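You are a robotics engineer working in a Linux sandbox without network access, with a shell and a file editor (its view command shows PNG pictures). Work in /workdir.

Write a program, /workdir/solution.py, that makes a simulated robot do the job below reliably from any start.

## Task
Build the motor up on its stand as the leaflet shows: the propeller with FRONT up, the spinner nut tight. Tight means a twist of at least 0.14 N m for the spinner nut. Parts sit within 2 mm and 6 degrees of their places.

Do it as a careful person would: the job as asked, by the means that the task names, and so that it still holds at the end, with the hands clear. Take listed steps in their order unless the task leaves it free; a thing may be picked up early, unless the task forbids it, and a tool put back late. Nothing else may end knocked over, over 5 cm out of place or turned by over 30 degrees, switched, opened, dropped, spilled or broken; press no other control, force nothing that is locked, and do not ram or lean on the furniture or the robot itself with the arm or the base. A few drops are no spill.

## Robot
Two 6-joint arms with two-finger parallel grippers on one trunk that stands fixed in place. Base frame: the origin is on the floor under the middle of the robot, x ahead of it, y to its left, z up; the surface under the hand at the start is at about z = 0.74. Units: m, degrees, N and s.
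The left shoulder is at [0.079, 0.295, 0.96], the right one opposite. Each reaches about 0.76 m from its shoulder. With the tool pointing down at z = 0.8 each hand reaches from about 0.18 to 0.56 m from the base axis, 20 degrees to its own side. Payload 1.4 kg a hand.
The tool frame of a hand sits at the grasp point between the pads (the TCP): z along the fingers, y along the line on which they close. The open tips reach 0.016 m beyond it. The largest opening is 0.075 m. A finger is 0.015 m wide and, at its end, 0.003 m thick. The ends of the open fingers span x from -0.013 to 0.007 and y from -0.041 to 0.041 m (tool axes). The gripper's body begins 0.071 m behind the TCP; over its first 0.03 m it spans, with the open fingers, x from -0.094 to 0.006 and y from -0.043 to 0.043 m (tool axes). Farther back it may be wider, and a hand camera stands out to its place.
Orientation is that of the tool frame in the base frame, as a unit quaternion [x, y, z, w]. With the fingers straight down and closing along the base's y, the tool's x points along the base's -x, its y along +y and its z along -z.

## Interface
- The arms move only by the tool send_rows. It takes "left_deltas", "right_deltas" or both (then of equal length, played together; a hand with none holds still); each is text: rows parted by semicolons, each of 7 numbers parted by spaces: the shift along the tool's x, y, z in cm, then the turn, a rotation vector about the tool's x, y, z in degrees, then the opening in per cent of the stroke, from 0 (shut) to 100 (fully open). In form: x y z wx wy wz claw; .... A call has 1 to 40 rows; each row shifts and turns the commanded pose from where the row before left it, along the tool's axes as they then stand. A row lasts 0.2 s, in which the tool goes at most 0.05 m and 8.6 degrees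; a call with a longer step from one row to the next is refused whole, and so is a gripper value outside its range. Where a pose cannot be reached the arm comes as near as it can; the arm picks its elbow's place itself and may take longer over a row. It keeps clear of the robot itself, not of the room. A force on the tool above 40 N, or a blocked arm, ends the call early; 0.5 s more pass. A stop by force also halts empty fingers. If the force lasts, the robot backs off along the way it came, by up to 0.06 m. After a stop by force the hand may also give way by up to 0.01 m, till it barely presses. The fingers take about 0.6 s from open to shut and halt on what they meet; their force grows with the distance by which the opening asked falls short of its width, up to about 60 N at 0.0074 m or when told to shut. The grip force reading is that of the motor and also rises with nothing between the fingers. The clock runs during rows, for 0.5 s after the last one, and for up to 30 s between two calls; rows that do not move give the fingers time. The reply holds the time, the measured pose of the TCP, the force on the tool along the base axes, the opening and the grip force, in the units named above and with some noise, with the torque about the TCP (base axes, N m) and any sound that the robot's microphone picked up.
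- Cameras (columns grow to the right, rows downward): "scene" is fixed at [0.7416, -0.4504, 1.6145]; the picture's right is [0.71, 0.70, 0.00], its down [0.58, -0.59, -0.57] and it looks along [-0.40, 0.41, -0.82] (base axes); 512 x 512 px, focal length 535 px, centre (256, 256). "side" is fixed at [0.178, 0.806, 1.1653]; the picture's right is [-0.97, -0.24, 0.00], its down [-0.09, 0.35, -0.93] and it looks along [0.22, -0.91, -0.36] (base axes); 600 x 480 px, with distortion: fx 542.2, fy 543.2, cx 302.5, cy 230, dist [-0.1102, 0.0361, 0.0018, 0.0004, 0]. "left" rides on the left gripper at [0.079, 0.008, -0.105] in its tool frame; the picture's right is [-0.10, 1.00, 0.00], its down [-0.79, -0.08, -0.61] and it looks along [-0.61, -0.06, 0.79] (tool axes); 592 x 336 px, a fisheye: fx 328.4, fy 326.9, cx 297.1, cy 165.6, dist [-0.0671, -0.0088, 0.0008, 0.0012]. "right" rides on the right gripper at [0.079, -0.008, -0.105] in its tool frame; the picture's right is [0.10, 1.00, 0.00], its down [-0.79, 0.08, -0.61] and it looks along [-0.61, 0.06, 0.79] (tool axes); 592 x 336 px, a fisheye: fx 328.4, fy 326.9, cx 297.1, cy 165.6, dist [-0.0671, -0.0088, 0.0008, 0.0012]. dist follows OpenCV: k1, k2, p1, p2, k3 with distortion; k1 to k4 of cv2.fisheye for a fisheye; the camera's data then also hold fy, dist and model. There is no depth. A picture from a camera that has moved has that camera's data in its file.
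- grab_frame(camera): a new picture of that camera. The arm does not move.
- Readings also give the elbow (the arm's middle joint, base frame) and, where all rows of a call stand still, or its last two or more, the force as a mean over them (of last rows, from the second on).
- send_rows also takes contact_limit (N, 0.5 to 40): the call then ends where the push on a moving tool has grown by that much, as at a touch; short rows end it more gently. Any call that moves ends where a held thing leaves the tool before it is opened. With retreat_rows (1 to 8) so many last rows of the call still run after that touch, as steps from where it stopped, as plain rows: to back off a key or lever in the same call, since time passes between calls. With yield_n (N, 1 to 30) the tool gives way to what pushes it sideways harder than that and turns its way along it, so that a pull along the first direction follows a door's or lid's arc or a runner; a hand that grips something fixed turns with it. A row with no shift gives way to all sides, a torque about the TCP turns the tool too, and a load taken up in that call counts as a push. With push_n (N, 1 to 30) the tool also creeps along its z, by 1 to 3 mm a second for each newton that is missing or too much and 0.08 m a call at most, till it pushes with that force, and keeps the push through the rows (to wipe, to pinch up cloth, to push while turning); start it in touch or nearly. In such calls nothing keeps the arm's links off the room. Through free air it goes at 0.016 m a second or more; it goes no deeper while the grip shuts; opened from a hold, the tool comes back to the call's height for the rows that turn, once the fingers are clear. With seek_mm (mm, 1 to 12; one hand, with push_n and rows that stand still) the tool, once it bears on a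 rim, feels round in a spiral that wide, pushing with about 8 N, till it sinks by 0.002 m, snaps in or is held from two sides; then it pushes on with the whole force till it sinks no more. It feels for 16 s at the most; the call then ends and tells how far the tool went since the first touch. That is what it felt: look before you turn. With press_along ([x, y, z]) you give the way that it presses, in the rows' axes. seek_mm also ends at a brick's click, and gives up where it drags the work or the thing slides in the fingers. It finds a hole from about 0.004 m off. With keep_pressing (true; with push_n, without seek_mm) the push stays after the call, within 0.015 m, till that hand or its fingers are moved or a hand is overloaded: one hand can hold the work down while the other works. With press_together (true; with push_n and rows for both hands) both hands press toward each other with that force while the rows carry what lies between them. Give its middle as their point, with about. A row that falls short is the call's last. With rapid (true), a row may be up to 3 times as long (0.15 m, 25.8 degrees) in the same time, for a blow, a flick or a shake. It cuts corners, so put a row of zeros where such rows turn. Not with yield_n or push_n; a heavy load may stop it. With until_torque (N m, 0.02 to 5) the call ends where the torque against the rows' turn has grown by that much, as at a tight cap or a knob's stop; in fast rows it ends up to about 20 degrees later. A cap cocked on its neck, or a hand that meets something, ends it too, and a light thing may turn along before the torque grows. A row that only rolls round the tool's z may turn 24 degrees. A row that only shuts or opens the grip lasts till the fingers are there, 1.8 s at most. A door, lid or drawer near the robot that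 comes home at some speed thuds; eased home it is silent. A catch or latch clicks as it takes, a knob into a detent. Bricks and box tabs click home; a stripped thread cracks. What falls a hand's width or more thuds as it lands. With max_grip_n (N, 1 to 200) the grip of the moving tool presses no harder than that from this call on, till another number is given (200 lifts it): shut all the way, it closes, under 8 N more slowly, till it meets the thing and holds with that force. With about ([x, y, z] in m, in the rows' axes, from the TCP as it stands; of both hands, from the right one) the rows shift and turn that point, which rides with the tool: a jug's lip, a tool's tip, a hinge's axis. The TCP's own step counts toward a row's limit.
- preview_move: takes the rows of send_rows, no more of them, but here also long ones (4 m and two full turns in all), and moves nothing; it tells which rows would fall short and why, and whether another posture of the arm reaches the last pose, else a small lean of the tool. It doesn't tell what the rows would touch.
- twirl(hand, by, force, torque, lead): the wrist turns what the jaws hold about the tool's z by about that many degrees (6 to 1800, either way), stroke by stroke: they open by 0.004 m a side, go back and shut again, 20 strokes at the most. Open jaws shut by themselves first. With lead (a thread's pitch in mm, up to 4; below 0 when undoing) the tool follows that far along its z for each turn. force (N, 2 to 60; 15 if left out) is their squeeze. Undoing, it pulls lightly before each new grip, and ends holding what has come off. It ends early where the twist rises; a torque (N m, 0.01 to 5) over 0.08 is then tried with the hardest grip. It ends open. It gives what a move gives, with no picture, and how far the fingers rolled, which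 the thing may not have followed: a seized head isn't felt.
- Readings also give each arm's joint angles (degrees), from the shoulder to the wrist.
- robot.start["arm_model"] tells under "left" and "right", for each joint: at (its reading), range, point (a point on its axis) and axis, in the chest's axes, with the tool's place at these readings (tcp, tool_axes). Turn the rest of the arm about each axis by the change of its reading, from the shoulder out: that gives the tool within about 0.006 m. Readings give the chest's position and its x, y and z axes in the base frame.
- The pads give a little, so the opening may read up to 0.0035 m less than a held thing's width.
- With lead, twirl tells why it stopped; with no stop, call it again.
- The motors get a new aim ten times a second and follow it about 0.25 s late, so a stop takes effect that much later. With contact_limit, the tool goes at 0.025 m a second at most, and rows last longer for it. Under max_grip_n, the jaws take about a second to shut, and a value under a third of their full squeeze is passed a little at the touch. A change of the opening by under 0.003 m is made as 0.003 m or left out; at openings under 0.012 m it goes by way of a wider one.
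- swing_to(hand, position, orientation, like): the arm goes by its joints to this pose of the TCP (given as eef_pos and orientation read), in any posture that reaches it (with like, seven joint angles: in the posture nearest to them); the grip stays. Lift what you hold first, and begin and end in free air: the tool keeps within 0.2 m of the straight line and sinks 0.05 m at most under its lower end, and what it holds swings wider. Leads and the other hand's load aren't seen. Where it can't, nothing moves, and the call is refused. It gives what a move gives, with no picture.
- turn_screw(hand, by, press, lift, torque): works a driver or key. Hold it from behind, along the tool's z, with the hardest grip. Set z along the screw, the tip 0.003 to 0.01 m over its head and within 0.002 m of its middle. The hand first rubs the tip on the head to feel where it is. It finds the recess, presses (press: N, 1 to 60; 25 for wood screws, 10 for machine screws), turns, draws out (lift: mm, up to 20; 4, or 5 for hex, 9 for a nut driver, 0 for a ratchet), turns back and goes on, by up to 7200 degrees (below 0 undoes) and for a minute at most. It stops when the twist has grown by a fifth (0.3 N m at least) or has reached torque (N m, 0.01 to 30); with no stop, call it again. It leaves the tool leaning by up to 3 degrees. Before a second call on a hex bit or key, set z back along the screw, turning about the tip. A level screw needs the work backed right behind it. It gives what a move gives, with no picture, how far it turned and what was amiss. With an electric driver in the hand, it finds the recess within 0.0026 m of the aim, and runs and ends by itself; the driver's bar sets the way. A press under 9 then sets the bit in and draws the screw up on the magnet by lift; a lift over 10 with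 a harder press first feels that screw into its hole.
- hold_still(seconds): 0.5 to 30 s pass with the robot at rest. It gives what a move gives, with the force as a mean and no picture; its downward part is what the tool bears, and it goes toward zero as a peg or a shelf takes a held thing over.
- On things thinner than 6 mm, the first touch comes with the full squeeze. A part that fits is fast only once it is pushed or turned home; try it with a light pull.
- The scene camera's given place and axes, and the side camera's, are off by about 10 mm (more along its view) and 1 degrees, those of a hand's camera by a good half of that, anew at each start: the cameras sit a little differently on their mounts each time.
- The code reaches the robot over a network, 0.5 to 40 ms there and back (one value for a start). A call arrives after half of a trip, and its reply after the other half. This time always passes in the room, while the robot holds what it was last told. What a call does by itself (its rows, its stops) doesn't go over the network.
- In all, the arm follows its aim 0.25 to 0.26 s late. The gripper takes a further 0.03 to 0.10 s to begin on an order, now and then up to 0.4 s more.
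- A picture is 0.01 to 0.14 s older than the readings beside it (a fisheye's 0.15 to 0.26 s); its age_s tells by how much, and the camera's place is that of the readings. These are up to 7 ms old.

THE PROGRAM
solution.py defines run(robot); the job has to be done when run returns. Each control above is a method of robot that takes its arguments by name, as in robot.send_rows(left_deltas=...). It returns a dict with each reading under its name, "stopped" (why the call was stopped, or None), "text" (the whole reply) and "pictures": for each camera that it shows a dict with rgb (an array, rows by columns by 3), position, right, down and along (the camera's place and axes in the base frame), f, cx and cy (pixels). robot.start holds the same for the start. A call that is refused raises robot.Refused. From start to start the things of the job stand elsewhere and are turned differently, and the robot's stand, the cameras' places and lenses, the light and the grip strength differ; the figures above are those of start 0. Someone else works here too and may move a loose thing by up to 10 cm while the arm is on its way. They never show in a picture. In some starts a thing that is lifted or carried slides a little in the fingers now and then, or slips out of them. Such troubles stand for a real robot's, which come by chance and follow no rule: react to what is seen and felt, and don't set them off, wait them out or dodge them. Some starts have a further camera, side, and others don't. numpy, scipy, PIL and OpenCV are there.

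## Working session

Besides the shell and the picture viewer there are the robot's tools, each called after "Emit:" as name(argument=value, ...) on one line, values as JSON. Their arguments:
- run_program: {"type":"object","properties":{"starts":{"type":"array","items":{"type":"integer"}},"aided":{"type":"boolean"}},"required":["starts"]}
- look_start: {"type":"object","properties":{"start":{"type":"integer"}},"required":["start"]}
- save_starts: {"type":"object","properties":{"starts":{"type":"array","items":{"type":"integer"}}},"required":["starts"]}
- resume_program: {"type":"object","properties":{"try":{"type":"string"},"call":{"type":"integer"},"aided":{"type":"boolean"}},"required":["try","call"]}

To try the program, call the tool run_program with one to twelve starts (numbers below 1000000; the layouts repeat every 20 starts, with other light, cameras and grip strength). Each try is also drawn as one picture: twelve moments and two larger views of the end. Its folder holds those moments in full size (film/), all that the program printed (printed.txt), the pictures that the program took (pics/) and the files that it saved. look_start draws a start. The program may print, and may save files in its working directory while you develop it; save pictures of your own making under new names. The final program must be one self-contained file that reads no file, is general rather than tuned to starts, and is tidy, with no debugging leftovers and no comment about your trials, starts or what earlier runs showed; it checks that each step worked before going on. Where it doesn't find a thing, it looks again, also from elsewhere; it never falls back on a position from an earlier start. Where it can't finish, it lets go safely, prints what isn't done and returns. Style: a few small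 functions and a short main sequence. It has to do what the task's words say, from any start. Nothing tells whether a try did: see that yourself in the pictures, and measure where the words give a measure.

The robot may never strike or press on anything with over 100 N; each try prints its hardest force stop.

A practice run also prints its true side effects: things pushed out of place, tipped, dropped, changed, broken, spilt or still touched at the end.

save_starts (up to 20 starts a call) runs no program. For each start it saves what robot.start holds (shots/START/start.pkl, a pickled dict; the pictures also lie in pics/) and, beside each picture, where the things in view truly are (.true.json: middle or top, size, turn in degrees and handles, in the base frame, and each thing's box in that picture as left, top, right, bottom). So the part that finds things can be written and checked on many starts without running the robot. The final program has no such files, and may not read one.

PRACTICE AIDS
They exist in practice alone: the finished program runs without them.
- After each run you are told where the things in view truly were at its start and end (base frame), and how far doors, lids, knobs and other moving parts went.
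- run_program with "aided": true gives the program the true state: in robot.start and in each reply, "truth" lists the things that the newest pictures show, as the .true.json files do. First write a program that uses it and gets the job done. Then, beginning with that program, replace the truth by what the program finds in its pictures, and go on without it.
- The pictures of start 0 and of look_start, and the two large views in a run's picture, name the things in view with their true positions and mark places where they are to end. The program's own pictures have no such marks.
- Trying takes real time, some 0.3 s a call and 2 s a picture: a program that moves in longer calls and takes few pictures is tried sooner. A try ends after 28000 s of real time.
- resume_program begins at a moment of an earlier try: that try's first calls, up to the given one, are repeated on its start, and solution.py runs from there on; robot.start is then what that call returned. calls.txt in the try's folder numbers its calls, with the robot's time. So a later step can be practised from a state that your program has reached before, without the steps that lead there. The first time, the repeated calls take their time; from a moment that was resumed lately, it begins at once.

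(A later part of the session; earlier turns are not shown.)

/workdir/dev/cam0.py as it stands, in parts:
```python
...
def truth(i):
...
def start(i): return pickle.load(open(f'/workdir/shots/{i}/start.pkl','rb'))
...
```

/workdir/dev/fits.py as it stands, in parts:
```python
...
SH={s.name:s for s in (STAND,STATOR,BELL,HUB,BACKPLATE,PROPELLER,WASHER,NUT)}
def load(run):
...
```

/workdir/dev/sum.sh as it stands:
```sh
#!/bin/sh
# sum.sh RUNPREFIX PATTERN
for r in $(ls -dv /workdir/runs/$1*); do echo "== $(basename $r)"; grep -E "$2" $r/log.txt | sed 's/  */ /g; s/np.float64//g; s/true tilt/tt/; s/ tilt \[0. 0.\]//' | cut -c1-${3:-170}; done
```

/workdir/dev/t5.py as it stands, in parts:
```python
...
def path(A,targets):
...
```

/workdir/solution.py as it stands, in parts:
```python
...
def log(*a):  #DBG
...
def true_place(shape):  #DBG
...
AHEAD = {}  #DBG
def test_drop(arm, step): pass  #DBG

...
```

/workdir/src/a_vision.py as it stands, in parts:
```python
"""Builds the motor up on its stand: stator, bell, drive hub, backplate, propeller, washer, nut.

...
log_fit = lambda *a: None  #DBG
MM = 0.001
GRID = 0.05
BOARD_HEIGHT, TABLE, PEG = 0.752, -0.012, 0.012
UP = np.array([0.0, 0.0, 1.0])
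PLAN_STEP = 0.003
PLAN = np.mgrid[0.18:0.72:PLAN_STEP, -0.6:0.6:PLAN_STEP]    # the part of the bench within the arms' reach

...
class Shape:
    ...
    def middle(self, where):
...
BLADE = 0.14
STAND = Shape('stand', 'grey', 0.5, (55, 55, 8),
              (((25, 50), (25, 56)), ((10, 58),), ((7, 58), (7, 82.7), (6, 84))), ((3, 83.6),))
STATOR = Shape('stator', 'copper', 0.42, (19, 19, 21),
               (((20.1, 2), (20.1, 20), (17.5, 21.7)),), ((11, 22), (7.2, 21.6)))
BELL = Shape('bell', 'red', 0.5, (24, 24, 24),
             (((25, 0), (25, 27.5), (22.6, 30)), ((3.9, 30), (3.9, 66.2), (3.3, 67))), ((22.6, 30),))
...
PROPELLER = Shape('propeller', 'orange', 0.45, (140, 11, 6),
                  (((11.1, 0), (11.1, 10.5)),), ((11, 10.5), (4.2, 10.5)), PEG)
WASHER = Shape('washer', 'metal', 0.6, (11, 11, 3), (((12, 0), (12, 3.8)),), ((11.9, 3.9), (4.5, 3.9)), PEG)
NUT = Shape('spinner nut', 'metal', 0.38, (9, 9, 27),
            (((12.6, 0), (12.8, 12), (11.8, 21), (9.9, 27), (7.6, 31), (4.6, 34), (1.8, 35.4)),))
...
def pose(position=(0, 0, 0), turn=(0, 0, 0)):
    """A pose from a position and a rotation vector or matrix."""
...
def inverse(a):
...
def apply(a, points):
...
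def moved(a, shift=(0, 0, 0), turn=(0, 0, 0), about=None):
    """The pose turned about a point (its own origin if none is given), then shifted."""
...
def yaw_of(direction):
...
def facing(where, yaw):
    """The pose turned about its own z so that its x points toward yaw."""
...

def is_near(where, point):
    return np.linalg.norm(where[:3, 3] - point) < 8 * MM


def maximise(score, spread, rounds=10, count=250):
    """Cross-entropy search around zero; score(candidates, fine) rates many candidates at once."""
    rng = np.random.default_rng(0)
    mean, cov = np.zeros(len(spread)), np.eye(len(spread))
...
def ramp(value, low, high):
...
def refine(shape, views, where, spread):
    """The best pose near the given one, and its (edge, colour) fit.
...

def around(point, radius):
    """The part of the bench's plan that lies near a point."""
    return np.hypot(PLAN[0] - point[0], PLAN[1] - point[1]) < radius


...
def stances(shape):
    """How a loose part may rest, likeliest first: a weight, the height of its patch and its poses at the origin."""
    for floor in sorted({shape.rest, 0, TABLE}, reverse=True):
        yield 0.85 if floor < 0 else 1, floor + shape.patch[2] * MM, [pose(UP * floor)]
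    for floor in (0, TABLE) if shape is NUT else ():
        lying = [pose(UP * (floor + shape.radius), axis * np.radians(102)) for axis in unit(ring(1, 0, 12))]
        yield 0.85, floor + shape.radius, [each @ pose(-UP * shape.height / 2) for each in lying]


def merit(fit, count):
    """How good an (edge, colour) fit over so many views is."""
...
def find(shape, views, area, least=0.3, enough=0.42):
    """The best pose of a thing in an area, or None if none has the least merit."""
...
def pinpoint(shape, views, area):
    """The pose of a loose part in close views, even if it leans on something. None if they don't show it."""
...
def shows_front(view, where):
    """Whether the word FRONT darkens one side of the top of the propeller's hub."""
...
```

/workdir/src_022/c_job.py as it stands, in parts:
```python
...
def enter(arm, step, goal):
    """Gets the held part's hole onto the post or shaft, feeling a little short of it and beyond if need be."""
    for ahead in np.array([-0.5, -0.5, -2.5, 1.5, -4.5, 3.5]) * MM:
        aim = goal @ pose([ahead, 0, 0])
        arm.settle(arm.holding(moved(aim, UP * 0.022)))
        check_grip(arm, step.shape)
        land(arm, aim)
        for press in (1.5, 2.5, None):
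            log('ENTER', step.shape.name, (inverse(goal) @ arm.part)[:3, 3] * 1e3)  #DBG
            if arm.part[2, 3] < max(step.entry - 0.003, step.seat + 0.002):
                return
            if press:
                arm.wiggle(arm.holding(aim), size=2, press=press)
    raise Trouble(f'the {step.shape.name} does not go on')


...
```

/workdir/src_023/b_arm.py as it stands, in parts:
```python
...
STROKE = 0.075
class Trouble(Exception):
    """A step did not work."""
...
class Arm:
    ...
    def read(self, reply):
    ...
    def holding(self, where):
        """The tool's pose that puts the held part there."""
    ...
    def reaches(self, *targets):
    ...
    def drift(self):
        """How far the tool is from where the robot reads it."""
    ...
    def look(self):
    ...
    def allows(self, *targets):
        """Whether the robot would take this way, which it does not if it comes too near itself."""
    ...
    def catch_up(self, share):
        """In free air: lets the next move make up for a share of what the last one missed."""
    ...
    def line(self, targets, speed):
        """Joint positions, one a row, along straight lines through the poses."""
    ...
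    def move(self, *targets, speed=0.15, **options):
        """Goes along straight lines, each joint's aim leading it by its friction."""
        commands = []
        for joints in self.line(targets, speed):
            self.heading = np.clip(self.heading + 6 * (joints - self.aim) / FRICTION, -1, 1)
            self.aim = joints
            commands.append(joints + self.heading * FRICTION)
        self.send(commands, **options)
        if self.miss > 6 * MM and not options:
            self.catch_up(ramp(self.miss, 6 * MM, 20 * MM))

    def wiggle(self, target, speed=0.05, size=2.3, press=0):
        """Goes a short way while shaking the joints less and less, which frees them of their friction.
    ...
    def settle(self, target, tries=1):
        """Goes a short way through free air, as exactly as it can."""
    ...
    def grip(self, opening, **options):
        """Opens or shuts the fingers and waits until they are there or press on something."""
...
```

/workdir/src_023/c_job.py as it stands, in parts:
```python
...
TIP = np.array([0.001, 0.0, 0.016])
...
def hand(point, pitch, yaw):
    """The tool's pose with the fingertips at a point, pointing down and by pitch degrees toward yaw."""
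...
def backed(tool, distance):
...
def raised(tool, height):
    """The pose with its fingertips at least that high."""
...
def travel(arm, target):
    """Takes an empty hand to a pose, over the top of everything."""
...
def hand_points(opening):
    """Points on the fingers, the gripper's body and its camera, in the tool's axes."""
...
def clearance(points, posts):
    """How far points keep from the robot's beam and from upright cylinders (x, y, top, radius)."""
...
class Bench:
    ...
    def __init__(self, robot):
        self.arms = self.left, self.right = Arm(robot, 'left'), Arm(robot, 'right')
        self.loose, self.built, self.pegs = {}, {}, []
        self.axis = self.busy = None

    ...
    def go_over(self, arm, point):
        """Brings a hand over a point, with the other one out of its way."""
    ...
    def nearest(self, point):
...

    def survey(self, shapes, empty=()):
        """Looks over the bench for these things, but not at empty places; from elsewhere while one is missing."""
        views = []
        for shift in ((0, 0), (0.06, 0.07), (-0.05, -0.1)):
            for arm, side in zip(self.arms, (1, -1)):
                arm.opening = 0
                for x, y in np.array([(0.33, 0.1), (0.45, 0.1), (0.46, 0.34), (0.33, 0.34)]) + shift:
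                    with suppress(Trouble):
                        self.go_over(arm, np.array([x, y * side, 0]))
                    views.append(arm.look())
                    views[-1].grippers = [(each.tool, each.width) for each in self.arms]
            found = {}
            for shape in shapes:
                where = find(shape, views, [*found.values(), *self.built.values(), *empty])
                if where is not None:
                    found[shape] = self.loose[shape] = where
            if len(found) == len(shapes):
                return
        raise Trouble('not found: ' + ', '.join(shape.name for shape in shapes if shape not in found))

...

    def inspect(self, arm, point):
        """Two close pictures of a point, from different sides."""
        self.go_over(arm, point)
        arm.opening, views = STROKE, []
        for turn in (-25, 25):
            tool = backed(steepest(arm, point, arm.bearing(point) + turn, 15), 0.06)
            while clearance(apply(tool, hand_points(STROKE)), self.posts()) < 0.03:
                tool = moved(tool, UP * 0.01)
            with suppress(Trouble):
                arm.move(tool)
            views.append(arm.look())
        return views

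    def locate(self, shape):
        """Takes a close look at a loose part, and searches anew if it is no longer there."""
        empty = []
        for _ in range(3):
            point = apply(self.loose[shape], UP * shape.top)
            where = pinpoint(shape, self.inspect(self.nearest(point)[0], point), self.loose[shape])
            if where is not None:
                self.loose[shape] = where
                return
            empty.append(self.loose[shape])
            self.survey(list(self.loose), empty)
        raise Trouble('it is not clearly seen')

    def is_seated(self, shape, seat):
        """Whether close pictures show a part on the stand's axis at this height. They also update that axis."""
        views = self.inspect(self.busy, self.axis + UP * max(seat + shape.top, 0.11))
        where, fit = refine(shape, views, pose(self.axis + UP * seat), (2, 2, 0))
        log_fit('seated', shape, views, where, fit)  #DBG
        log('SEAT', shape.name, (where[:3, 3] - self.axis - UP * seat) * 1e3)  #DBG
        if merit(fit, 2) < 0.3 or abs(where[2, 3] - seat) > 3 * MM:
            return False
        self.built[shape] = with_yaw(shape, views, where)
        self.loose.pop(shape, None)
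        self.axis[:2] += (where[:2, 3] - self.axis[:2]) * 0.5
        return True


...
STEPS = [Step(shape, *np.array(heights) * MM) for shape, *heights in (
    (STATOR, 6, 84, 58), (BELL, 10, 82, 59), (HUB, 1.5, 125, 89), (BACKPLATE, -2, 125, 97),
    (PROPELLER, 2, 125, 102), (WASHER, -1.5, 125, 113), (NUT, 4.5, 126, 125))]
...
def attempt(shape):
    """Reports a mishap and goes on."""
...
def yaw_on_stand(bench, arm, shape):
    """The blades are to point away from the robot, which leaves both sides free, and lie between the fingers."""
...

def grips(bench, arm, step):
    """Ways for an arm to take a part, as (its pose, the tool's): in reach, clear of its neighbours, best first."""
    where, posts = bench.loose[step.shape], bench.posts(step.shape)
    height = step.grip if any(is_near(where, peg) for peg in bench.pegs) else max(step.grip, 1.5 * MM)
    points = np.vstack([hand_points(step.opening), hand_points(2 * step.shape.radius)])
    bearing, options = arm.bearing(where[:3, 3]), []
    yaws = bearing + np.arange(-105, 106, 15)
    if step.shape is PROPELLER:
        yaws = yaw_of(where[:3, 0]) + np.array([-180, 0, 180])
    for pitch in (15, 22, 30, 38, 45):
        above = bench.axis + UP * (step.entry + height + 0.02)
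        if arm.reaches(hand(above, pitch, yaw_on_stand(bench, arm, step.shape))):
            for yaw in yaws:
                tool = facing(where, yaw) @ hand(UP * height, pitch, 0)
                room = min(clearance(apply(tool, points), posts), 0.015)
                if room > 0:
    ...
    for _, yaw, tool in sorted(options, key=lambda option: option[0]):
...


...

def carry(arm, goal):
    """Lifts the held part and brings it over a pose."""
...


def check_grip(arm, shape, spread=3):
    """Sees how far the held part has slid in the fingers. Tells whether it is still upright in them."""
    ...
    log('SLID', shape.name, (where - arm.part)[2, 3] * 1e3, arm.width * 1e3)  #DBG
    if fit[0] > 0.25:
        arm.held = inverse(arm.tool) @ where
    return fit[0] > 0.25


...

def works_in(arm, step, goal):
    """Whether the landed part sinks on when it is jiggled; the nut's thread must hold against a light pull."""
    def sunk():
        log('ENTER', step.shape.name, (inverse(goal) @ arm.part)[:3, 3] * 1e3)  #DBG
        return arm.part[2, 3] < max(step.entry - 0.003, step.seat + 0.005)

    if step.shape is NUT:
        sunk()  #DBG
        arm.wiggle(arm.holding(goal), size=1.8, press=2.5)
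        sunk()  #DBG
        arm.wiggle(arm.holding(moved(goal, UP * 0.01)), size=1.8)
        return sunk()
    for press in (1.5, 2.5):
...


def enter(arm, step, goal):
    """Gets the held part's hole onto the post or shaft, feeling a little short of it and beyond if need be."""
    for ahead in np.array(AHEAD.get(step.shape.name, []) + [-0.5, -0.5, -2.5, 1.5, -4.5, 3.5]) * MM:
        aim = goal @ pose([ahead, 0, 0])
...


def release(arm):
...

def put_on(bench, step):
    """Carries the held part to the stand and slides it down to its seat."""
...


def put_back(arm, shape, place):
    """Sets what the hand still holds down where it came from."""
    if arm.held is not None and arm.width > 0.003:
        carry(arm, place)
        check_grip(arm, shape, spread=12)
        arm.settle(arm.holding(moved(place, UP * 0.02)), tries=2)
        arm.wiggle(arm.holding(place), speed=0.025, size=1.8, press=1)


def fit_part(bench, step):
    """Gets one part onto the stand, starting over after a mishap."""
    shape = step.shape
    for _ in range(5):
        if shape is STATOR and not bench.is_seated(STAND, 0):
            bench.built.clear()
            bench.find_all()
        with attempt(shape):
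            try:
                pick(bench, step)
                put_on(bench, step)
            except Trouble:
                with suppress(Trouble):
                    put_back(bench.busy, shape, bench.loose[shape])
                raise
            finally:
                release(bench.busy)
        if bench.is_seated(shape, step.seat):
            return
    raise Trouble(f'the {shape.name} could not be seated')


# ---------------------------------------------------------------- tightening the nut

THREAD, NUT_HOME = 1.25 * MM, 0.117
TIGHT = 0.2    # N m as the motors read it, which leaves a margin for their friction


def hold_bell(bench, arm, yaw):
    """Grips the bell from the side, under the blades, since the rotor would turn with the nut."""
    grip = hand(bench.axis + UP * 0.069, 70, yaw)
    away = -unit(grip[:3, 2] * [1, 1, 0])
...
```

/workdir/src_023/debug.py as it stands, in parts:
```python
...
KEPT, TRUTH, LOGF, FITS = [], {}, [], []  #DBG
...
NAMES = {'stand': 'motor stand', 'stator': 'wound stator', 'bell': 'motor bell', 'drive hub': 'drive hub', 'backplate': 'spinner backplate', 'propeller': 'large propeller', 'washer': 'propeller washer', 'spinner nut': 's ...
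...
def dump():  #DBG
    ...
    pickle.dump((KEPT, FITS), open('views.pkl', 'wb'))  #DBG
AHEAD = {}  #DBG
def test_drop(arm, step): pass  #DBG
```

```bash
cd /workdir && python3 - <<'E'
p='src/a_vision.py'; s=open(p).read()
s=s.replace('''def around(point, radius):
    """The part of the bench's plan that lies near a point."""
    return np.hypot(PLAN[0] - point[0], PLAN[1] - point[1]) < radius
''','''def around(point, reach):
    """A square area of the bench's plan."""
    return np.maximum(np.abs(PLAN[0] - point[0]), np.abs(PLAN[1] - point[1])) < reach
''')
s=s.replace("PLAN = np.mgrid[0.18:0.72","PLAN = np.mgrid[0.204:0.72")
s=s.replace('''def is_near(where, point):
    return np.linalg.norm(where[:3, 3] - point) < 8 * MM
''','''def is_near(where, point):
    return np.linalg.norm(where[:3, 3] - point) < 8 * MM


def is_upright(where):
    return where[2, 2] > 0.6
''')
s=s.replace("for floor in (0, TABLE) if shape is NUT else ():","for floor in (0, TABLE) if shape in (STATOR, BELL, NUT) else ():")
open(p,'w').write(s)

p='src/b_arm.py'; s=open(p).read()
s=s.replace("""        if self.miss > 6 * MM and not options:
            self.catch_up(ramp(self.miss, 6 * MM, 20 * MM))
""","""        if self.miss > 9 * MM and not options:
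            self.catch_up(0.25)
""")
open(p,'w').write(s)

p='src/c_job.py'; s=open(p).read()
s=s.replace("self.loose, self.built, self.pegs = {}, {}, []","self.loose, self.built, self.laid_out = {}, {}, {}")
a=s.index("    def survey("); b=s.index("    def inspect(")
s=s[:a]+'''    def vacant(self, shape, others, empty):
        """The area in which to seek a part. The stand's plate is too much like the nut to seek that there."""
        area = np.ones(PLAN.shape[1:], bool)
        for other, where in {**others, **self.built}.items():
            if other is not shape:
                area &= ~around(where[:3, 3], 0.06 if (shape, other) == (NUT, STAND) else 0.02)
        for point in empty:
            area &= ~around(point, 0.02)
        return area

    def survey(self, shapes, empty=()):
        """Looks over the bench for these things, but not at empty places; from elsewhere while one is missing."""
        views = []
        for shift in ((0, 0), (0.06, 0.07), (-0.05, -0.1)):
            for arm, side in zip(self.arms, (1, -1)):
                arm.opening = 0
                for x, y in np.array([(0.33, 0.1), (0.45, 0.1), (0.46, 0.34), (0.33, 0.34)]) + shift:
                    with suppress(Trouble):
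                        self.go_over(arm, np.array([x, y * side, 0]))
                    views.append(arm.look())
                    views[-1].grippers = [(each.tool, each.width) for each in self.arms]
            found = {}
            for shape in shapes:
                where = find(shape, views, self.vacant(shape, found, empty))
                if where is not None:
                    found[shape] = self.loose[shape] = where
                    log_fit('survey', shape, views, where, np.zeros(2))  #DBG
            if len(found) == len(shapes):
                return
        raise Trouble('not found: ' + ', '.join(shape.name for shape in shapes if shape not in found))

    def find_all(self):
        self.built = {}
        self.survey([STAND] + [step.shape for step in STEPS])
        self.axis = self.loose.pop(STAND)[:3, 3] * [1, 1, 0]
        self.laid_out = {shape: where[:3, 3] for shape, where in self.loose.items()}

    def posts(self, but=None):
        """What stands in a hand's way, as upright cylinders (x, y, top, radius)."""
        posts = [(*self.axis[:2], 0.008, 0.07), (*self.axis[:2], 0.126, 0.028)]
        pegs = [point for shape, point in self.laid_out.items() if shape.rest]
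        posts += [(*peg[:2], 0.02, 0.009) for peg in pegs if but is None or not is_near(self.loose[but], peg)]
        for shape, where in {**self.loose, **self.built}.items():
            tops = [(UP * z * MM, r * MM) for piece in shape.pieces for r, z in piece]
            if shape is PROPELLER:
                tops += [((x, 0, shape.height), 0.016) for x in np.linspace(-BLADE, BLADE, 21)]
            posts += [(*apply(where, top), radius) for top, radius in tops if shape is not but]
        return np.array(posts)

'''+s[b:]
a=s.index("    def locate("); b=s.index("    def is_seated(")
s=s[:a]+'''    def locate(self, shape):
        """Takes a close look at a loose part. If it has gone, looks around its place, then over the whole bench."""
        empty = []
        for _ in range(4):
            point = np.r_[shape.middle(self.loose[shape])[:2], shape.rest + shape.top]
            views = self.inspect(self.nearest(point)[0], point)
            where = pinpoint(shape, views, around(point, 0.04) & self.vacant(shape, self.loose, []))
            if where is not None:
                self.loose[shape] = where
                return
            empty.append(point)
            views += self.inspect(self.busy, np.r_[max(point[0] - 0.06, 0.25), point[1], point[2] + 0.04])
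            where = find(shape, views, around(point, 0.12) & self.vacant(shape, self.loose, empty))
            log('AROUND', shape.name, None if where is None else where[:3, 3] * 1e3, true_place(shape))  #DBG
            if where is None:
                self.survey(list(self.loose), empty)
            else:
                self.loose[shape] = where
        raise Trouble('it is not clearly seen')

'''+s[b:]
s=s.replace("if merit(fit, 2) < 0.3 or abs(where[2, 3] - seat) > 3 * MM:","if fit[0] < 0.3 or fit[1] < 0.28 or abs(where[2, 3] - seat) > 3 * MM:")

a=s.index("def grips("); b=s.index("def carry(")
s=s[:a]+'''def grips_from_above(bench, arm, step):
    """Ways to take an upright part in which it can be put on the stand, as (cost, its pose, the tool's)."""
    where = bench.loose[step.shape]
    bearing = arm.bearing(where[:3, 3])
    yaws = bearing + np.arange(-105, 106, 15)
    if step.shape is PROPELLER:
        yaws = yaw_of(where[:3, 0]) + np.array([-180, 0, 180])
    for pitch in (15, 22, 30, 38, 45):
        above = bench.axis + UP * (step.entry + step.grip + 0.02)
        if arm.reaches(hand(above, pitch, yaw_on_stand(bench, arm, step.shape))):
            for yaw in yaws:
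                tool = raised(facing(where, yaw) @ hand(UP * step.grip, pitch, 0), 1.5 * MM)
                yield pitch + abs(yaw - bearing) / 4 + abs(tool[2, 1]) * 200, facing(where, yaw), tool


def grips_across(where):
    """Ways to take a part that lies on its side. The more the hand leans, the farther it can right it."""
    for turn, pitch in ((0, -32), (0, -20), (0, 0), (0, 30), (180, 44), (180, 30), (180, 15)):
        tool = backed(hand(apply(where, UP * 0.011), pitch, yaw_of(where[:3, 2]) + turn), -0.005)
        yield 3 * (-pitch if turn else pitch), where, tool


def grips(bench, arm, step):
    """Ways for an arm to take a part, as (its pose, the tool's): in reach, clear of its neighbours, best first."""
    where, posts, options = bench.loose[step.shape], bench.posts(step.shape), []
    points = np.vstack([hand_points(step.opening), hand_points(2 * step.shape.radius)])
    for cost, part, tool in grips_from_above(bench, arm, step) if is_upright(where) else grips_across(where):
        room = min(clearance(apply(tool, points), posts), 0.015)
        if room > 0:
            options.append((cost - room * 4000, part, tool))
    for _, part, tool in sorted(options, key=lambda option: option[0]):
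        if arm.reaches(tool, moved(tool, UP * 0.04)):
            log('GRIP', step.shape.name, arm.side, np.degrees(np.arccos(-tool[2, 2])), yaw_of(-tool[:3, 0]), arm.bearing(where[:3, 3]), 'room', clearance(apply(tool, points), posts))  #DBG
            yield part, tool


def reach_for(bench, step):
    """Brings an open hand just above a part. Returns the part's pose and the tool's for the grip."""
    point = bench.loose[step.shape][:3, 3]
    for arm in bench.nearest(point):
        for where, tool in grips(bench, arm, step):
            if arm is not bench.busy:
                bench.go_over(arm, point)
            arm.opening = step.opening
            ready = moved(tool, (where[:3, 2] if is_upright(where) else UP) * (step.shape.height + 0.012 - step.grip))
            way = raised(arm.tool, 0.14), raised(ready, 0.14), moved(ready, UP * 0.012)
            if arm.allows(*way, tool):
                arm.move(*way)
                arm.settle(ready)
                return where, tool
    raise Trouble('no hand can get at it')


def come_down(arm, tool):
    """Goes exactly to a low pose, gently where that is close to the board."""
    arm.settle(raised(tool, 4 * MM), tries=4)
    if apply(tool, TIP)[2] < 3 * MM:
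        arm.wiggle(tool, speed=0.02, size=1.4)


def pick(bench, step):
    """Finds a loose part and shuts a hand on it."""
    shape = step.shape
    bench.locate(shape)
    expected, tool = reach_for(bench, step)
    arm = bench.busy
    view = arm.look()
    where, fit = refine(shape, [view], expected, (2, 0, 0))
    log_fit('ready', shape, [view], where, fit)  #DBG
    if merit(fit, 1) < 0.25:
        raise Trouble('it has moved')
    if shape is PROPELLER and not shows_front(view, where):
        raise Trouble('FRONT does not show on top')
    bench.loose[shape] = where
    come_down(arm, where @ inverse(expected) @ tool)
    arm.grip(0, max_grip_n=50)
    if abs(arm.width - 2 * shape.radius) > 4 * MM:
        raise Trouble('the fingers missed it')
    arm.look()
    arm.held = inverse(arm.tool) @ where
    arm.held[1, 3] = 0    # the fingers centre it
    log('held', arm.held[:3, 3] * 1e3, arm.width * 1e3)  #DBG


def stand_up(bench, step):
    """Sets a part that was taken lying on its side back on its foot, where it was laid out."""
    arm, point = bench.busy, np.r_[bench.laid_out[step.shape][:2], 0.018]
    for turn in (-75, 75, -105, 105, -45, 45):
        tool = backed(hand(point, 50 if arm.held[0, 2] < 0 else -40, arm.bearing(point) + turn), -0.005)
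        above = moved(tool, UP * 0.04)
        if arm.reaches(tool, above) and clearance(apply(tool, hand_points(STROKE)), bench.posts(step.shape)) > 0.005:
            arm.move(moved(arm.tool, UP * 0.04), speed=0.04)
            travel(arm, above)
            arm.look()
            arm.settle(moved(tool, UP * 0.008), tries=2)
            arm.wiggle(tool, speed=0.02, size=1.4)
            return
    put_back(arm, step.shape, bench.loose[step.shape])
    raise Trouble('it lies on its side')


'''+s[b:]

a=s.index("def works_in("); b=s.index("def enter(")
s=s[:a]+'''def works_in(arm, step, goal):
    """Whether the landed part sinks on, with some jiggling if need be."""
    for press in (0, 1.5, 2.5):
        if press:
            arm.wiggle(arm.holding(goal), size=2, press=press)
        log('ENTER', step.shape.name, (inverse(goal) @ arm.part)[:3, 3] * 1e3)  #DBG
        if arm.part[2, 3] < max(step.entry - 0.003, step.seat + 0.002):
            return True
    return False


'''+s[b:]
s=s.replace("np.array(AHEAD.get(step.shape.name, []) + [-0.5,","np.array([-0.5,")
a=s.index("def put_on("); b=s.index("# ---------------------------------------------------------------- tightening")
s=s[:a]+'''def put_back(arm, shape, place):
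    """Sets the part down where it came from, if the hand still holds it."""
    arm.grip(0)
    if arm.width > 0.003:
        carry(arm, place)
        check_grip(arm, shape, spread=12)
        arm.settle(arm.holding(moved(place, UP * 0.02)), tries=2)
        arm.wiggle(arm.holding(place), speed=0.025, size=1.8, press=1)


def put_on(bench, step):
    """Carries the held part to the stand and slides it down to its seat."""
    arm = bench.busy
    seat = facing(pose(bench.axis + UP * step.seat), yaw_on_stand(bench, arm, step.shape))
    entry = moved(seat, UP * (step.entry - step.seat))
    test_drop(bench, step)  #DBG
    try:
        carry(arm, entry)
        enter(arm, step, entry)
    except Trouble:
        put_back(arm, step.shape, bench.loose[step.shape])
        raise
    for press in (2, 6):
        arm.wiggle(arm.holding(seat), speed=0.025, size=1.8, press=press)
        log('DOWN', (inverse(seat) @ arm.part)[:3, 3] * 1e3)  #DBG
        if arm.part[2, 3] < step.seat + 0.002:
            break


def fit_part(bench, step):
    """Gets one part onto the stand, starting over after a mishap."""
    for _ in range(6):
        if step.shape is STATOR and not bench.is_seated(STAND, 0):
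            bench.find_all()
        with attempt(step.shape):
            pick(bench, step)
            if is_upright(bench.loose[step.shape]):
                put_on(bench, step)
            else:
                stand_up(bench, step)
        with attempt(step.shape):
            release(bench.busy)
        if bench.is_seated(step.shape, step.seat):
            return
    raise Trouble(f'the {step.shape.name} could not be seated')


'''+s[b:]
open(p,'w').write(s)
E
dev/build.sh c_job.py; python3 -m pyflakes solution.py 2>/dev/null | head; dev/sum.sh 02[23] "FIT (ready|carried)" 200 | sed 's/spinner nut/nut/; s/drive hub/hub/' | python3 -c "
import sys,re,collections
D=collections.defaultdict(list)
for l in sys.stdin:
    m=re.search(r'FIT (\w+) (\w+).*fit \[\s*(\S+)\s+(\S+?)\s*\]',l)
    if m: D[m[1],m[2]].append((float(m[3]),float(m[4])))
for k in sorted(D): print(k,len(D[k]),sorted(D[k])[:6])
"
```

```text
('carried', 'backplate') 18 [(0.68, 0.98), (0.73, 0.97), (0.73, 1.0), (0.74, 0.99), (0.75, 0.97), (0.75, 1.0)]
('carried', 'bell') 20 [(0.04, 0.36), (0.05, 0.44), (0.63, 0.69), (0.64, 0.5), (0.65, 0.65), (0.66, 0.42)]
('carried', 'hub') 22 [(0.58, 1.01), (0.6, 1.01), (0.61, 1.01), (0.62, 1.01), (0.63, 1.01), (0.68, 0.97)]
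('carried', 'nut') 52 [(0.07, 0.01), (0.16, 0.1), (0.22, 0.05), (0.24, 0.31), (0.24, 0.6), (0.26, 0.2)]
('carried', 'propeller') 18 [(0.45, 0.44), (0.45, 0.47), (0.45, 0.48), (0.47, 0.37), (0.48, 0.44), (0.49, 0.43)]
('carried', 'stator') 18 [(0.49, 0.15), (0.5, 0.06), (0.51, 0.15), (0.53, 0.13), (0.54, 0.1), (0.55, 0.06)]
('carried', 'washer') 17 [(0.46, 0.87), (0.5, 0.8), (0.54, 0.72), (0.54, 0.75), (0.54, 0.76), (0.54, 0.83)]
('ready', 'backplate') 24 [(0.72, 0.65), (0.73, 0.72), (0.73, 1.0), (0.76, 1.0), (0.76, 1.0), (0.77, 1.0)]
('ready', 'bell') 22 [(0.1, -0.01), (0.67, 0.61), (0.68, 0.67), (0.68, 0.73), (0.7, 0.75), (0.71, 0.78)]
('ready', 'hub') 25 [(0.64, 0.87), (0.66, 0.96), (0.75, 0.89), (0.8, 0.86), (0.81, 0.87), (0.81, 0.88)]
('ready', 'nut') 38 [(0.03, 0.34), (0.09, 0.61), (0.1, 0.6), (0.11, 0.0), (0.13, 0.6), (0.16, 0.5)]
('ready', 'propeller') 24 [(0.55, 0.68), (0.56, 0.68), (0.56, 0.69), (0.58, 0.67), (0.58, 0.69), (0.6, 0.69)]
('ready', 'stator') 19 [(0.07, 0.0), (0.49, 0.36), (0.5, 0.47), (0.53, 0.38), (0.54, 0.43), (0.55, 0.46)]
('ready', 'washer') 25 [(0.37, 0.16), (0.39, 0.2), (0.75, 0.86), (0.75, 0.92), (0.76, 0.86), (0.76, 0.89)]
```

```bash
cd /workdir && for r in runs/023_*; do echo "$(basename $r) $(grep -E 'FIT (ready|assumed|carried) spinner' $r/log.txt | sed 's/  */ /g; s/spinner nut//; s/FIT//; s/\[[-0-9. ]*\] tilt \[[-0-9. ]*\]//; s/true tilt/tt/; s/yaw.*//' | head -6 | cut -c1-75)"; done; dev/sum.sh 022 "FIT (ready|carried) spinner" 200 | sed 's/spinner nut//; s/FIT//; s/\[[-0-9. ]*\] tilt \[[-0-9. ]*\]//; s/yaw.*//' | awk '/==/{n=0;printf "\n%s",$2; next} n++<2{printf "%s |",$0}' | cut -c1-190
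```

```text
023_start20   ready  [92]  fit [0.6 0.24] ERR [-0.1 0.3 0. ] tt 0 
  ready  [99]  fit [0.63 0.28] ERR [-0. 0.4 0. ] tt 0 
  assumed  [101]  fit [ 0.59 -0.08] ERR [0.1 0.7 0.9] tt 0 
  carried  [101]  fit [ 0.65 -0.07] ERR [0.1 0.7 0.1] tt 0 
  assumed  [103]  fit [ 0.63 -0.13] ERR [-0.5 0.5 0.2] tt 0 
  carried  [103]  fit [ 0.67 -0.13] ERR [-0.5 0.5 0.5] tt 0 
023_start24   ready  [117]  fit [0.55 0.29] ERR [0. 0.3 0. ] tt 0 
  ready  [124]  fit [0.51 0.29] ERR [-0.2 -0.3 0. ] tt 0 
  assumed  [126]  fit [ 0.61 -0.01] ERR [-0.9 1.1 0.7] tt 0 
  carried  [126]  fit [0.61 0. ] ERR [-0.9 1.1 0.4] tt 0 
  assumed  [128]  fit [0.62 0.02] ERR [0. 0.5 0.1] tt 0 
  carried  [128]  fit [0.62 0.02] ERR [0. 0.5 0.1] tt 0 
023_start28   ready  [102]  fit [0.58 0.39] ERR [-0. 0. 0.] tt 0 
  ready  [109]  fit [0.61 0.4 ] ERR [-0.3 0.2 0. ] tt 0 
  assumed  [111]  fit [ 0.73 -0.12] ERR [-0.4 0.5 0.3] tt 0 
  carried  [111]  fit [ 0.75 -0.12] ERR [-0.4 0.5 -0. ] tt 0 
  assumed  [113]  fit [ 0.76 -0.14] ERR [-0.7 0.3 0.1] tt 0 
  carried  [113]  fit [ 0.76 -0.14] ERR [-0.7 0.3 0.2] tt 0 
023_start31   ready  [109]  fit [0.56 0.34] ERR [0.2 0.2 0. ] tt 0 
  ready  [116]  fit [0.61 0.34] ERR [0.5 0.2 0. ] tt 0 
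  assumed  [118]  fit [ 0.6 -0.1] ERR [-0. -0.3 1. ] tt 0 
  carried  [118]  fit [ 0.64 -0.13] ERR [-0. -0.3 0.4] tt 0 
  assumed  [120]  fit [ 0.58 -0.14] ERR [-0.2 0.7 0.7] tt 1 
  carried  [120]  fit [ 0.59 -0.14] ERR [-0.2 0.7 0.6] tt 1 
023_start36   ready  [116]  fit [0.03 0.34] ERR [ -45.6 -682.7 3.3] tt 102 
023_start39   ready  [117]  fit [0.68 0.3 ] ERR [-0.1 0.2 0. ] tt 0 
  ready  [124]  fit [0.71 0.3 ] ERR [ 0.2 -0. 0. ] tt 0 
  assumed  [126]  fit [0.74 0.04] ERR [-0. 0.5 1. ] tt 1 
  carried  [126]  fit [0.75 0.03] ERR [-0. 0.5 0.8] tt 1 
  assumed  [128]  fit [0.77 0.03] ERR [-0.1 1.2 0.5] tt 1 
  carried  [128]  fit [0.77 0.03] ERR [-0.1 1.2 0.5] tt 1 

022_start0  ready  [63] [435. 280.3 0. ] fit [0.68 0.28] ERR [0. 0.3 0. ] tt 0  |  carried  [65]  fit [0.47 0.01] ERR [-0.8 5.7 5.1] tt 1  |
022_start1  ready  [64] [535.2 280.1 0. ] fit [0.51 0.31] ERR [0.2 0.1 0. ] tt 0  |  carried  [66]  fit [ 0.65 -0.27] ERR [-0.9 0.2 0.5] tt 0  |
022_start2  ready  [70] [434.9 280.4 0. ] fit [0.68 0.38] ERR [-0.1 0.4 0. ] tt 0  |  carried  [72]  fit [0.75 0.06] ERR [ 0.2 1.2 -0. ] tt 1  |
022_start3  ready  [65] [470. 290.2 0. ] fit [0.76 0.25] ERR [-0. 0.2 0. ] tt 0  |  carried  [67]  fit [ 0.78 -0.19] ERR [-0.7 1.5 0.5] tt 1  |
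022_start5  ready  [62] [435.1 280.2 0. ] fit [0.66 0.24] ERR [0.1 0.2 0. ] tt 0  |  carried  [64]  fit [ 0.35 -0.04] ERR [3. 4.6 0.3] tt 0  |
022_start7  ready  [74] [420. 273.3 0. ] fit [0.79 0.43] ERR [-0. 0.3 0. ] tt 0  |  carried  [76]  fit [0.8 0.01] ERR [-0.5 0.8 0.6] tt 0  |
022_start10  ready  [63] [435. 430. 0.] fit [0.63 0.43] ERR [0. 0. 0.] tt 0  |  carried  [65]  fit [0.26 0.2 ] ERR [-3.9 -1.1 -0.3] tt 0  |
022_start11  ready  [81] [523.7 461.4 0. ] fit [0.54 0.4 ] ERR [-0.3 0.4 0. ] tt 0  |  carried  [83]  fit [ 0.69 -0.18] ERR [-0.3 0.7 -0.3] tt 0  |
022_start12  ready  [63] [435.1 280.2 0. ] fit [0.6 0.32] ERR [0.1 0.2 0. ] tt 0  |  carried  [65]  fit [0.6 0.07] ERR [-0.6 2.3 1.1] tt 0  |
022_start14  ready  [73] [446.9 367.2 0. ] fit [0.59 0.28] ERR [-0.1 0.2 0. ] tt 0  |  carried  [75]  fit [ 0.35 -0.05] ERR [2.4 4.6 1.6] tt 1  |
022_start16  ready  [62] [420.8 401.1 0. ] fit [0.67 0.27] ERR [-0.2 0.1 0. ] tt 0  |  carried  [64]  fit [0.22 0.05] ERR [-4.7 0.9 5.3] tt 0  |
022_start19  ready  [63] [485.1 230.2 0. ] fit [0.7 0.38] ERR [0.1 0.2 0. ] tt 0  |  carried  [65]  fit [0.54 0.04] ERR [-0.5 1.6 5.9] tt 0  |
```

```bash
cd /workdir && python3 - <<'E'
p='src/c_job.py'; s=open(p).read()
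s=s.replace("    if merit(fit, 1) < 0.25:\n        raise Trouble('it has moved')","    if fit[0] < 0.8 * shape.clear:\n        raise Trouble('it has moved')")
s=s.replace("""    if fit[0] > 0.25:
        arm.held = inverse(arm.tool) @ where
    return fit[0] > 0.25""","""    if fit[0] > 0.28:
        arm.held = inverse(arm.tool) @ where
    return fit[0] > 0.28""")
open(p,'w').write(s)
p='src/debug.py'; s=open(p).read()
s=s.replace("AHEAD = {}  #DBG\n","").replace("def test_drop(arm, step)","def test_drop(bench, step)")
open(p,'w').write(s)
E
cat > src/z_edge.py <<'E'


DROPPED = set()
def test_drop(bench, step):
    shape, arm = step.shape, bench.busy
    if shape not in (STATOR, BELL, NUT) or shape in DROPPED: return
    DROPPED.add(shape)
    rng = np.random.default_rng(int(abs(arm.robot.start['left_eef_pos'][0]) * 1e4) + len(DROPPED))
    b = np.array(TRUTH['motor board']['centre'][:2]); c = np.round((b + bench.left.drift[:2]) / GRID) * GRID
    p = arm.part[:2, 3].copy()
    mode = rng.choice(['table', 'edge']) if shape is not NUT else rng.choice(['edge', 'edge', 'tip', 'tip', 'table'])
    over = {'table': shape.radius + 0.002, 'edge': 0.004, 'tip': 0}[mode]
    options = [np.array([p[0], c[1] + 0.41 + over]), np.array([c[0] + 0.18 + over, p[1]])]
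    if c[0] > 0.43: options.append(np.array([c[0] - 0.18 - over, p[1]]))
    options = [q for q in options if all(np.linalg.norm(q - w[:2, 3]) > 0.07 for s, w in bench.loose.items() if s is not shape)]
    q = min(options, key=lambda q: np.linalg.norm(q - p))
    if np.linalg.norm(q - p) > 0.15:
        if shape is not NUT: return
        mode = 'tip'
    if mode == 'tip':
        goal = moved(arm.part, [0.02, -0.03, 0.010], UP * np.radians(rng.uniform(-100, 100)))
        goal = moved(goal, turn=goal[:3, 1] * np.radians(-50))
        if not arm.reaches(arm.holding(goal)):
            goal = moved(arm.part, [0.02, -0.03, 0.010], UP * np.radians(rng.choice([-100, 100])))
            goal = moved(goal, turn=goal[:3, 1] * np.radians(-50))
    else:
        goal = moved(arm.part, np.r_[q - p, -0.008 if mode == 'table' else 0.003])
    log('TEST', shape.name, mode, p * 1e3, goal[:3, 3] * 1e3)
    arm.move(moved(arm.tool, UP * 0.09), speed=0.06)
    arm.move(arm.holding(moved(goal, UP * 0.09)), arm.holding(moved(goal, UP * 0.03)))
    arm.settle(arm.holding(moved(goal, UP * 0.015)), tries=2)
    arm.wiggle(arm.holding(goal), speed=0.02, size=1.5)
    raise Trouble('test ' + mode)
_run = run
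def run(robot):
    try: _run(robot)
    except Exception:
        dump(); raise
E
dev/build.sh c_job.py z_edge.py; cat > dev/p6.py <<'E'
"""initial survey offline: chosen pose + best false merit"""
import sys,time; sys.path.insert(0,'/workdir/dev')
from n2 import *
import a_vision as V
for run in sys.argv[1:]:
    vs,F=load(run); views=vs[4:12]; area=np.ones(PLAN.shape[1:],bool); line=[]; t0=time.time()
    for sh in SH.values():
        L=[]; V.log_fit=lambda t,s,v,w,f: L.append((merit(f,len(v)),w))
        w=find(sh,views,area&(~around(axis,.06) if sh is NUT else True))
        if sh is STAND: off=w[:2,3]-views[-1].truth['motor stand']['centre'][:2]; axis=w[:3,3]
        T=views[-1].truth[NAMES[sh.name]]; tp=np.r_[np.array(T['centre'][:2])+off,sh.rest]
        if w is None: line.append(sh.name+' NONE'); continue
        e=np.linalg.norm(w[:3,3]-tp)*1e3
        if e>4: line.append(f'{sh.name} ERR {e:.0f}')
        if sh is NUT:
            tr=max([m for m,w in L if np.linalg.norm(w[:2,3]-tp[:2])<.03],default=0); fa=max([(m,tuple((w[:3,3]*1e3).round())) for m,w in L if np.linalg.norm(w[:2,3]-tp[:2])>.03],default=(0,()))
            line.append(f'nut {tr:.2f} false {fa[0]:.2f} {[int(x) for x in fa[1]]} x0 {axis[0]*1e3:.0f}')
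        area&=~around(w[:3,3],.02)
    print(run,*line,f'{time.time()-t0:.0f}s',flush=True)
E
export OMP_NUM_THREADS=1; (nohup python3 dev/p6.py $(cd runs; ls -d 022_* 023_*) > /tmp/p6.txt 2>&1 &)
```

```text
(no output)
```

Emit:
run_program(starts=[50,56,43], aided=true)

```text
start 50: the program ran to its end; ended at 1391 s after 624 calls; force stops 0; side effects: none; picture: runs/024_start50/film.png
truly, at the start (base frame, m): wound stator middle [0.45, 0.223, 0.763], turned -54.0 degrees; motor bell middle [0.332, 0.406, 0.785], turned -132.0 degrees; drive hub middle [0.328, 0.275, 0.768], turned -90.0 degrees; spinner backplate middle [0.328, -0.105, 0.766], turned -90.0 degrees; large propeller middle [0.453, -0.15, 0.769], turned -90.0 degrees; propeller washer middle [0.328, -0.185, 0.766], turned -90.0 degrees; spinner nut middle [0.443, 0.415, 0.77], turned -90.0 degrees; motor stand middle [0.368, 0.085, 0.794], turned -90.0 degrees; motor board middle [0.358, 0.085, 0.755], turned -90.0 degrees; motor leaflet middle [0.665, 0.009, 0.873], turned -87.0 degrees
truly, at the end (base frame, m): wound stator middle [0.368, 0.085, 0.821], turned -79.0 degrees; motor bell middle [0.368, 0.085, 0.844], turned 135.0 degrees; drive hub middle [0.368, 0.085, 0.845], turned -76.0 degrees; spinner backplate middle [0.368, 0.085, 0.851], turned -90.0 degrees; large propeller middle [0.368, 0.085, 0.859], turned -164.0 degrees; propeller washer middle [0.369, 0.085, 0.867], turned -127.0 degrees; spinner nut middle [0.368, 0.085, 0.887], turned 171.0 degrees; motor stand middle [0.368, 0.085, 0.794], turned -90.0 degrees; motor board middle [0.358, 0.085, 0.755], turned -90.0 degrees; trailing edge strip middle [0.58, -0.428, 0.755], turned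 6.0 degrees; top spar middle [0.583, -0.48, 0.756], turned 0.0 degrees; leading edge dowel middle [0.583, -0.514, 0.756], turned 0.0 degrees; rear spar middle [0.581, -0.546, 0.757], turned 0.0 degrees; main spar middle [0.581, -0.578, 0.759], turned 0.0 degrees
With the stator: test table
With the bell: test table
With the spinner nut: test tip
With the spinner nut: it has moved
With the spinner nut: it sits askew in the fingers
Done: the motor is built up and its nut is tight.

start 56: the program ran to its end; ended at 1302 s after 549 calls; force stops 0; side effects: none; picture: runs/024_start56/film.png
truly, at the start (base frame, m): wound stator middle [0.268, 0.342, 0.763], turned 119.0 degrees; motor bell middle [0.415, 0.296, 0.785], turned 50.0 degrees; drive hub middle [0.328, 0.225, 0.768], turned -90.0 degrees; spinner backplate middle [0.328, -0.155, 0.766], turned -90.0 degrees; large propeller middle [0.453, -0.2, 0.769], turned -90.0 degrees; propeller washer middle [0.328, -0.235, 0.766], turned -90.0 degrees; spinner nut middle [0.429, 0.386, 0.77], turned 47.0 degrees; motor stand middle [0.368, 0.035, 0.794], turned -90.0 degrees; motor board middle [0.358, 0.035, 0.755], turned -90.0 degrees; motor leaflet middle [0.688, 0.079, 0.873], turned -85.0 degrees
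truly, at the end (base frame, m): wound stator middle [0.368, 0.035, 0.821], turned -9.0 degrees; motor bell middle [0.368, 0.035, 0.844], turned 10.0 degrees; drive hub middle [0.369, 0.035, 0.845], turned -85.0 degrees; spinner backplate middle [0.369, 0.035, 0.851], turned -100.0 degrees; large propeller middle [0.368, 0.036, 0.859], turned -173.0 degrees; propeller washer middle [0.368, 0.036, 0.867], turned -141.0 degrees; spinner nut middle [0.368, 0.035, 0.887], turned -18.0 degrees; trailing edge strip middle [0.58, -0.478, 0.755], turned 6.0 degrees; motor stand middle [0.368, 0.035, 0.794], turned -90.0 degrees; motor board middle [0.358, 0.035, 0.755], turned -90.0 degrees; top spar middle [0.583, -0.53, 0.756], turned 0.0 degrees; leading edge dowel middle [0.583, -0.564, 0.756], turned 0.0 degrees; rear spar middle [0.581, -0.596, 0.757], turned 0.0 degrees; main spar middle [0.581, -0.628, 0.759], turned 0.0 degrees
With the stator: test table
With the bell: test edge
With the spinner nut: test table
Done: the motor is built up and its nut is tight.

start 43: the program ran to its end; ended at 440 s after 196 calls; force stops 0; side effects: none; picture: runs/024_start43/film.png
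truly, at the start (base frame, m): wound stator middle [0.563, 0.305, 0.763], turned -179.0 degrees; motor bell middle [0.38, 0.227, 0.785], turned -169.0 degrees; drive hub middle [0.378, 0.125, 0.768], turned -90.0 degrees; spinner backplate middle [0.378, -0.255, 0.766], turned -90.0 degrees; large propeller middle [0.503, -0.3, 0.769], turned -90.0 degrees; propeller washer middle [0.378, -0.335, 0.766], turned -90.0 degrees; spinner nut middle [0.478, 0.275, 0.77], turned 121.0 degrees; trailing edge strip middle [0.63, -0.578, 0.755], turned 6.0 degrees; motor stand middle [0.418, -0.065, 0.794], turned -90.0 degrees; motor board middle [0.408, -0.065, 0.755], turned -90.0 degrees
truly, at the end (base frame, m): wound stator middle [0.601, 0.129, 0.76], turned -97.0 degrees; motor bell middle [0.38, 0.227, 0.785], turned -169.0 degrees; drive hub middle [0.378, 0.125, 0.768], turned -90.0 degrees; spinner backplate middle [0.378, -0.255, 0.766], turned -90.0 degrees; large propeller middle [0.503, -0.3, 0.769], turned -90.0 degrees; propeller washer middle [0.378, -0.335, 0.766], turned -90.0 degrees; spinner nut middle [0.478, 0.275, 0.77], turned 121.0 degrees; motor stand middle [0.418, -0.065, 0.794], turned -90.0 degrees; motor board middle [0.408, -0.065, 0.755], turned -90.0 degrees; trailing edge strip middle [0.63, -0.578, 0.755], turned 6.0 degrees
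With the stator: test edge
With the stator: stopped in row 6 (left hand): the held thing left the tool; the commanded pose is now the measured one
With the stator: no hand can get at it
With the stator: no hand can get at it
With the stator: no hand can get at it
With the stator: no hand can get at it
Not done: the stator could not be seated. Parts not fitted: stator, bell, drive hub, backplate, propeller, washer, spinner nut. The nut is not tight.
```

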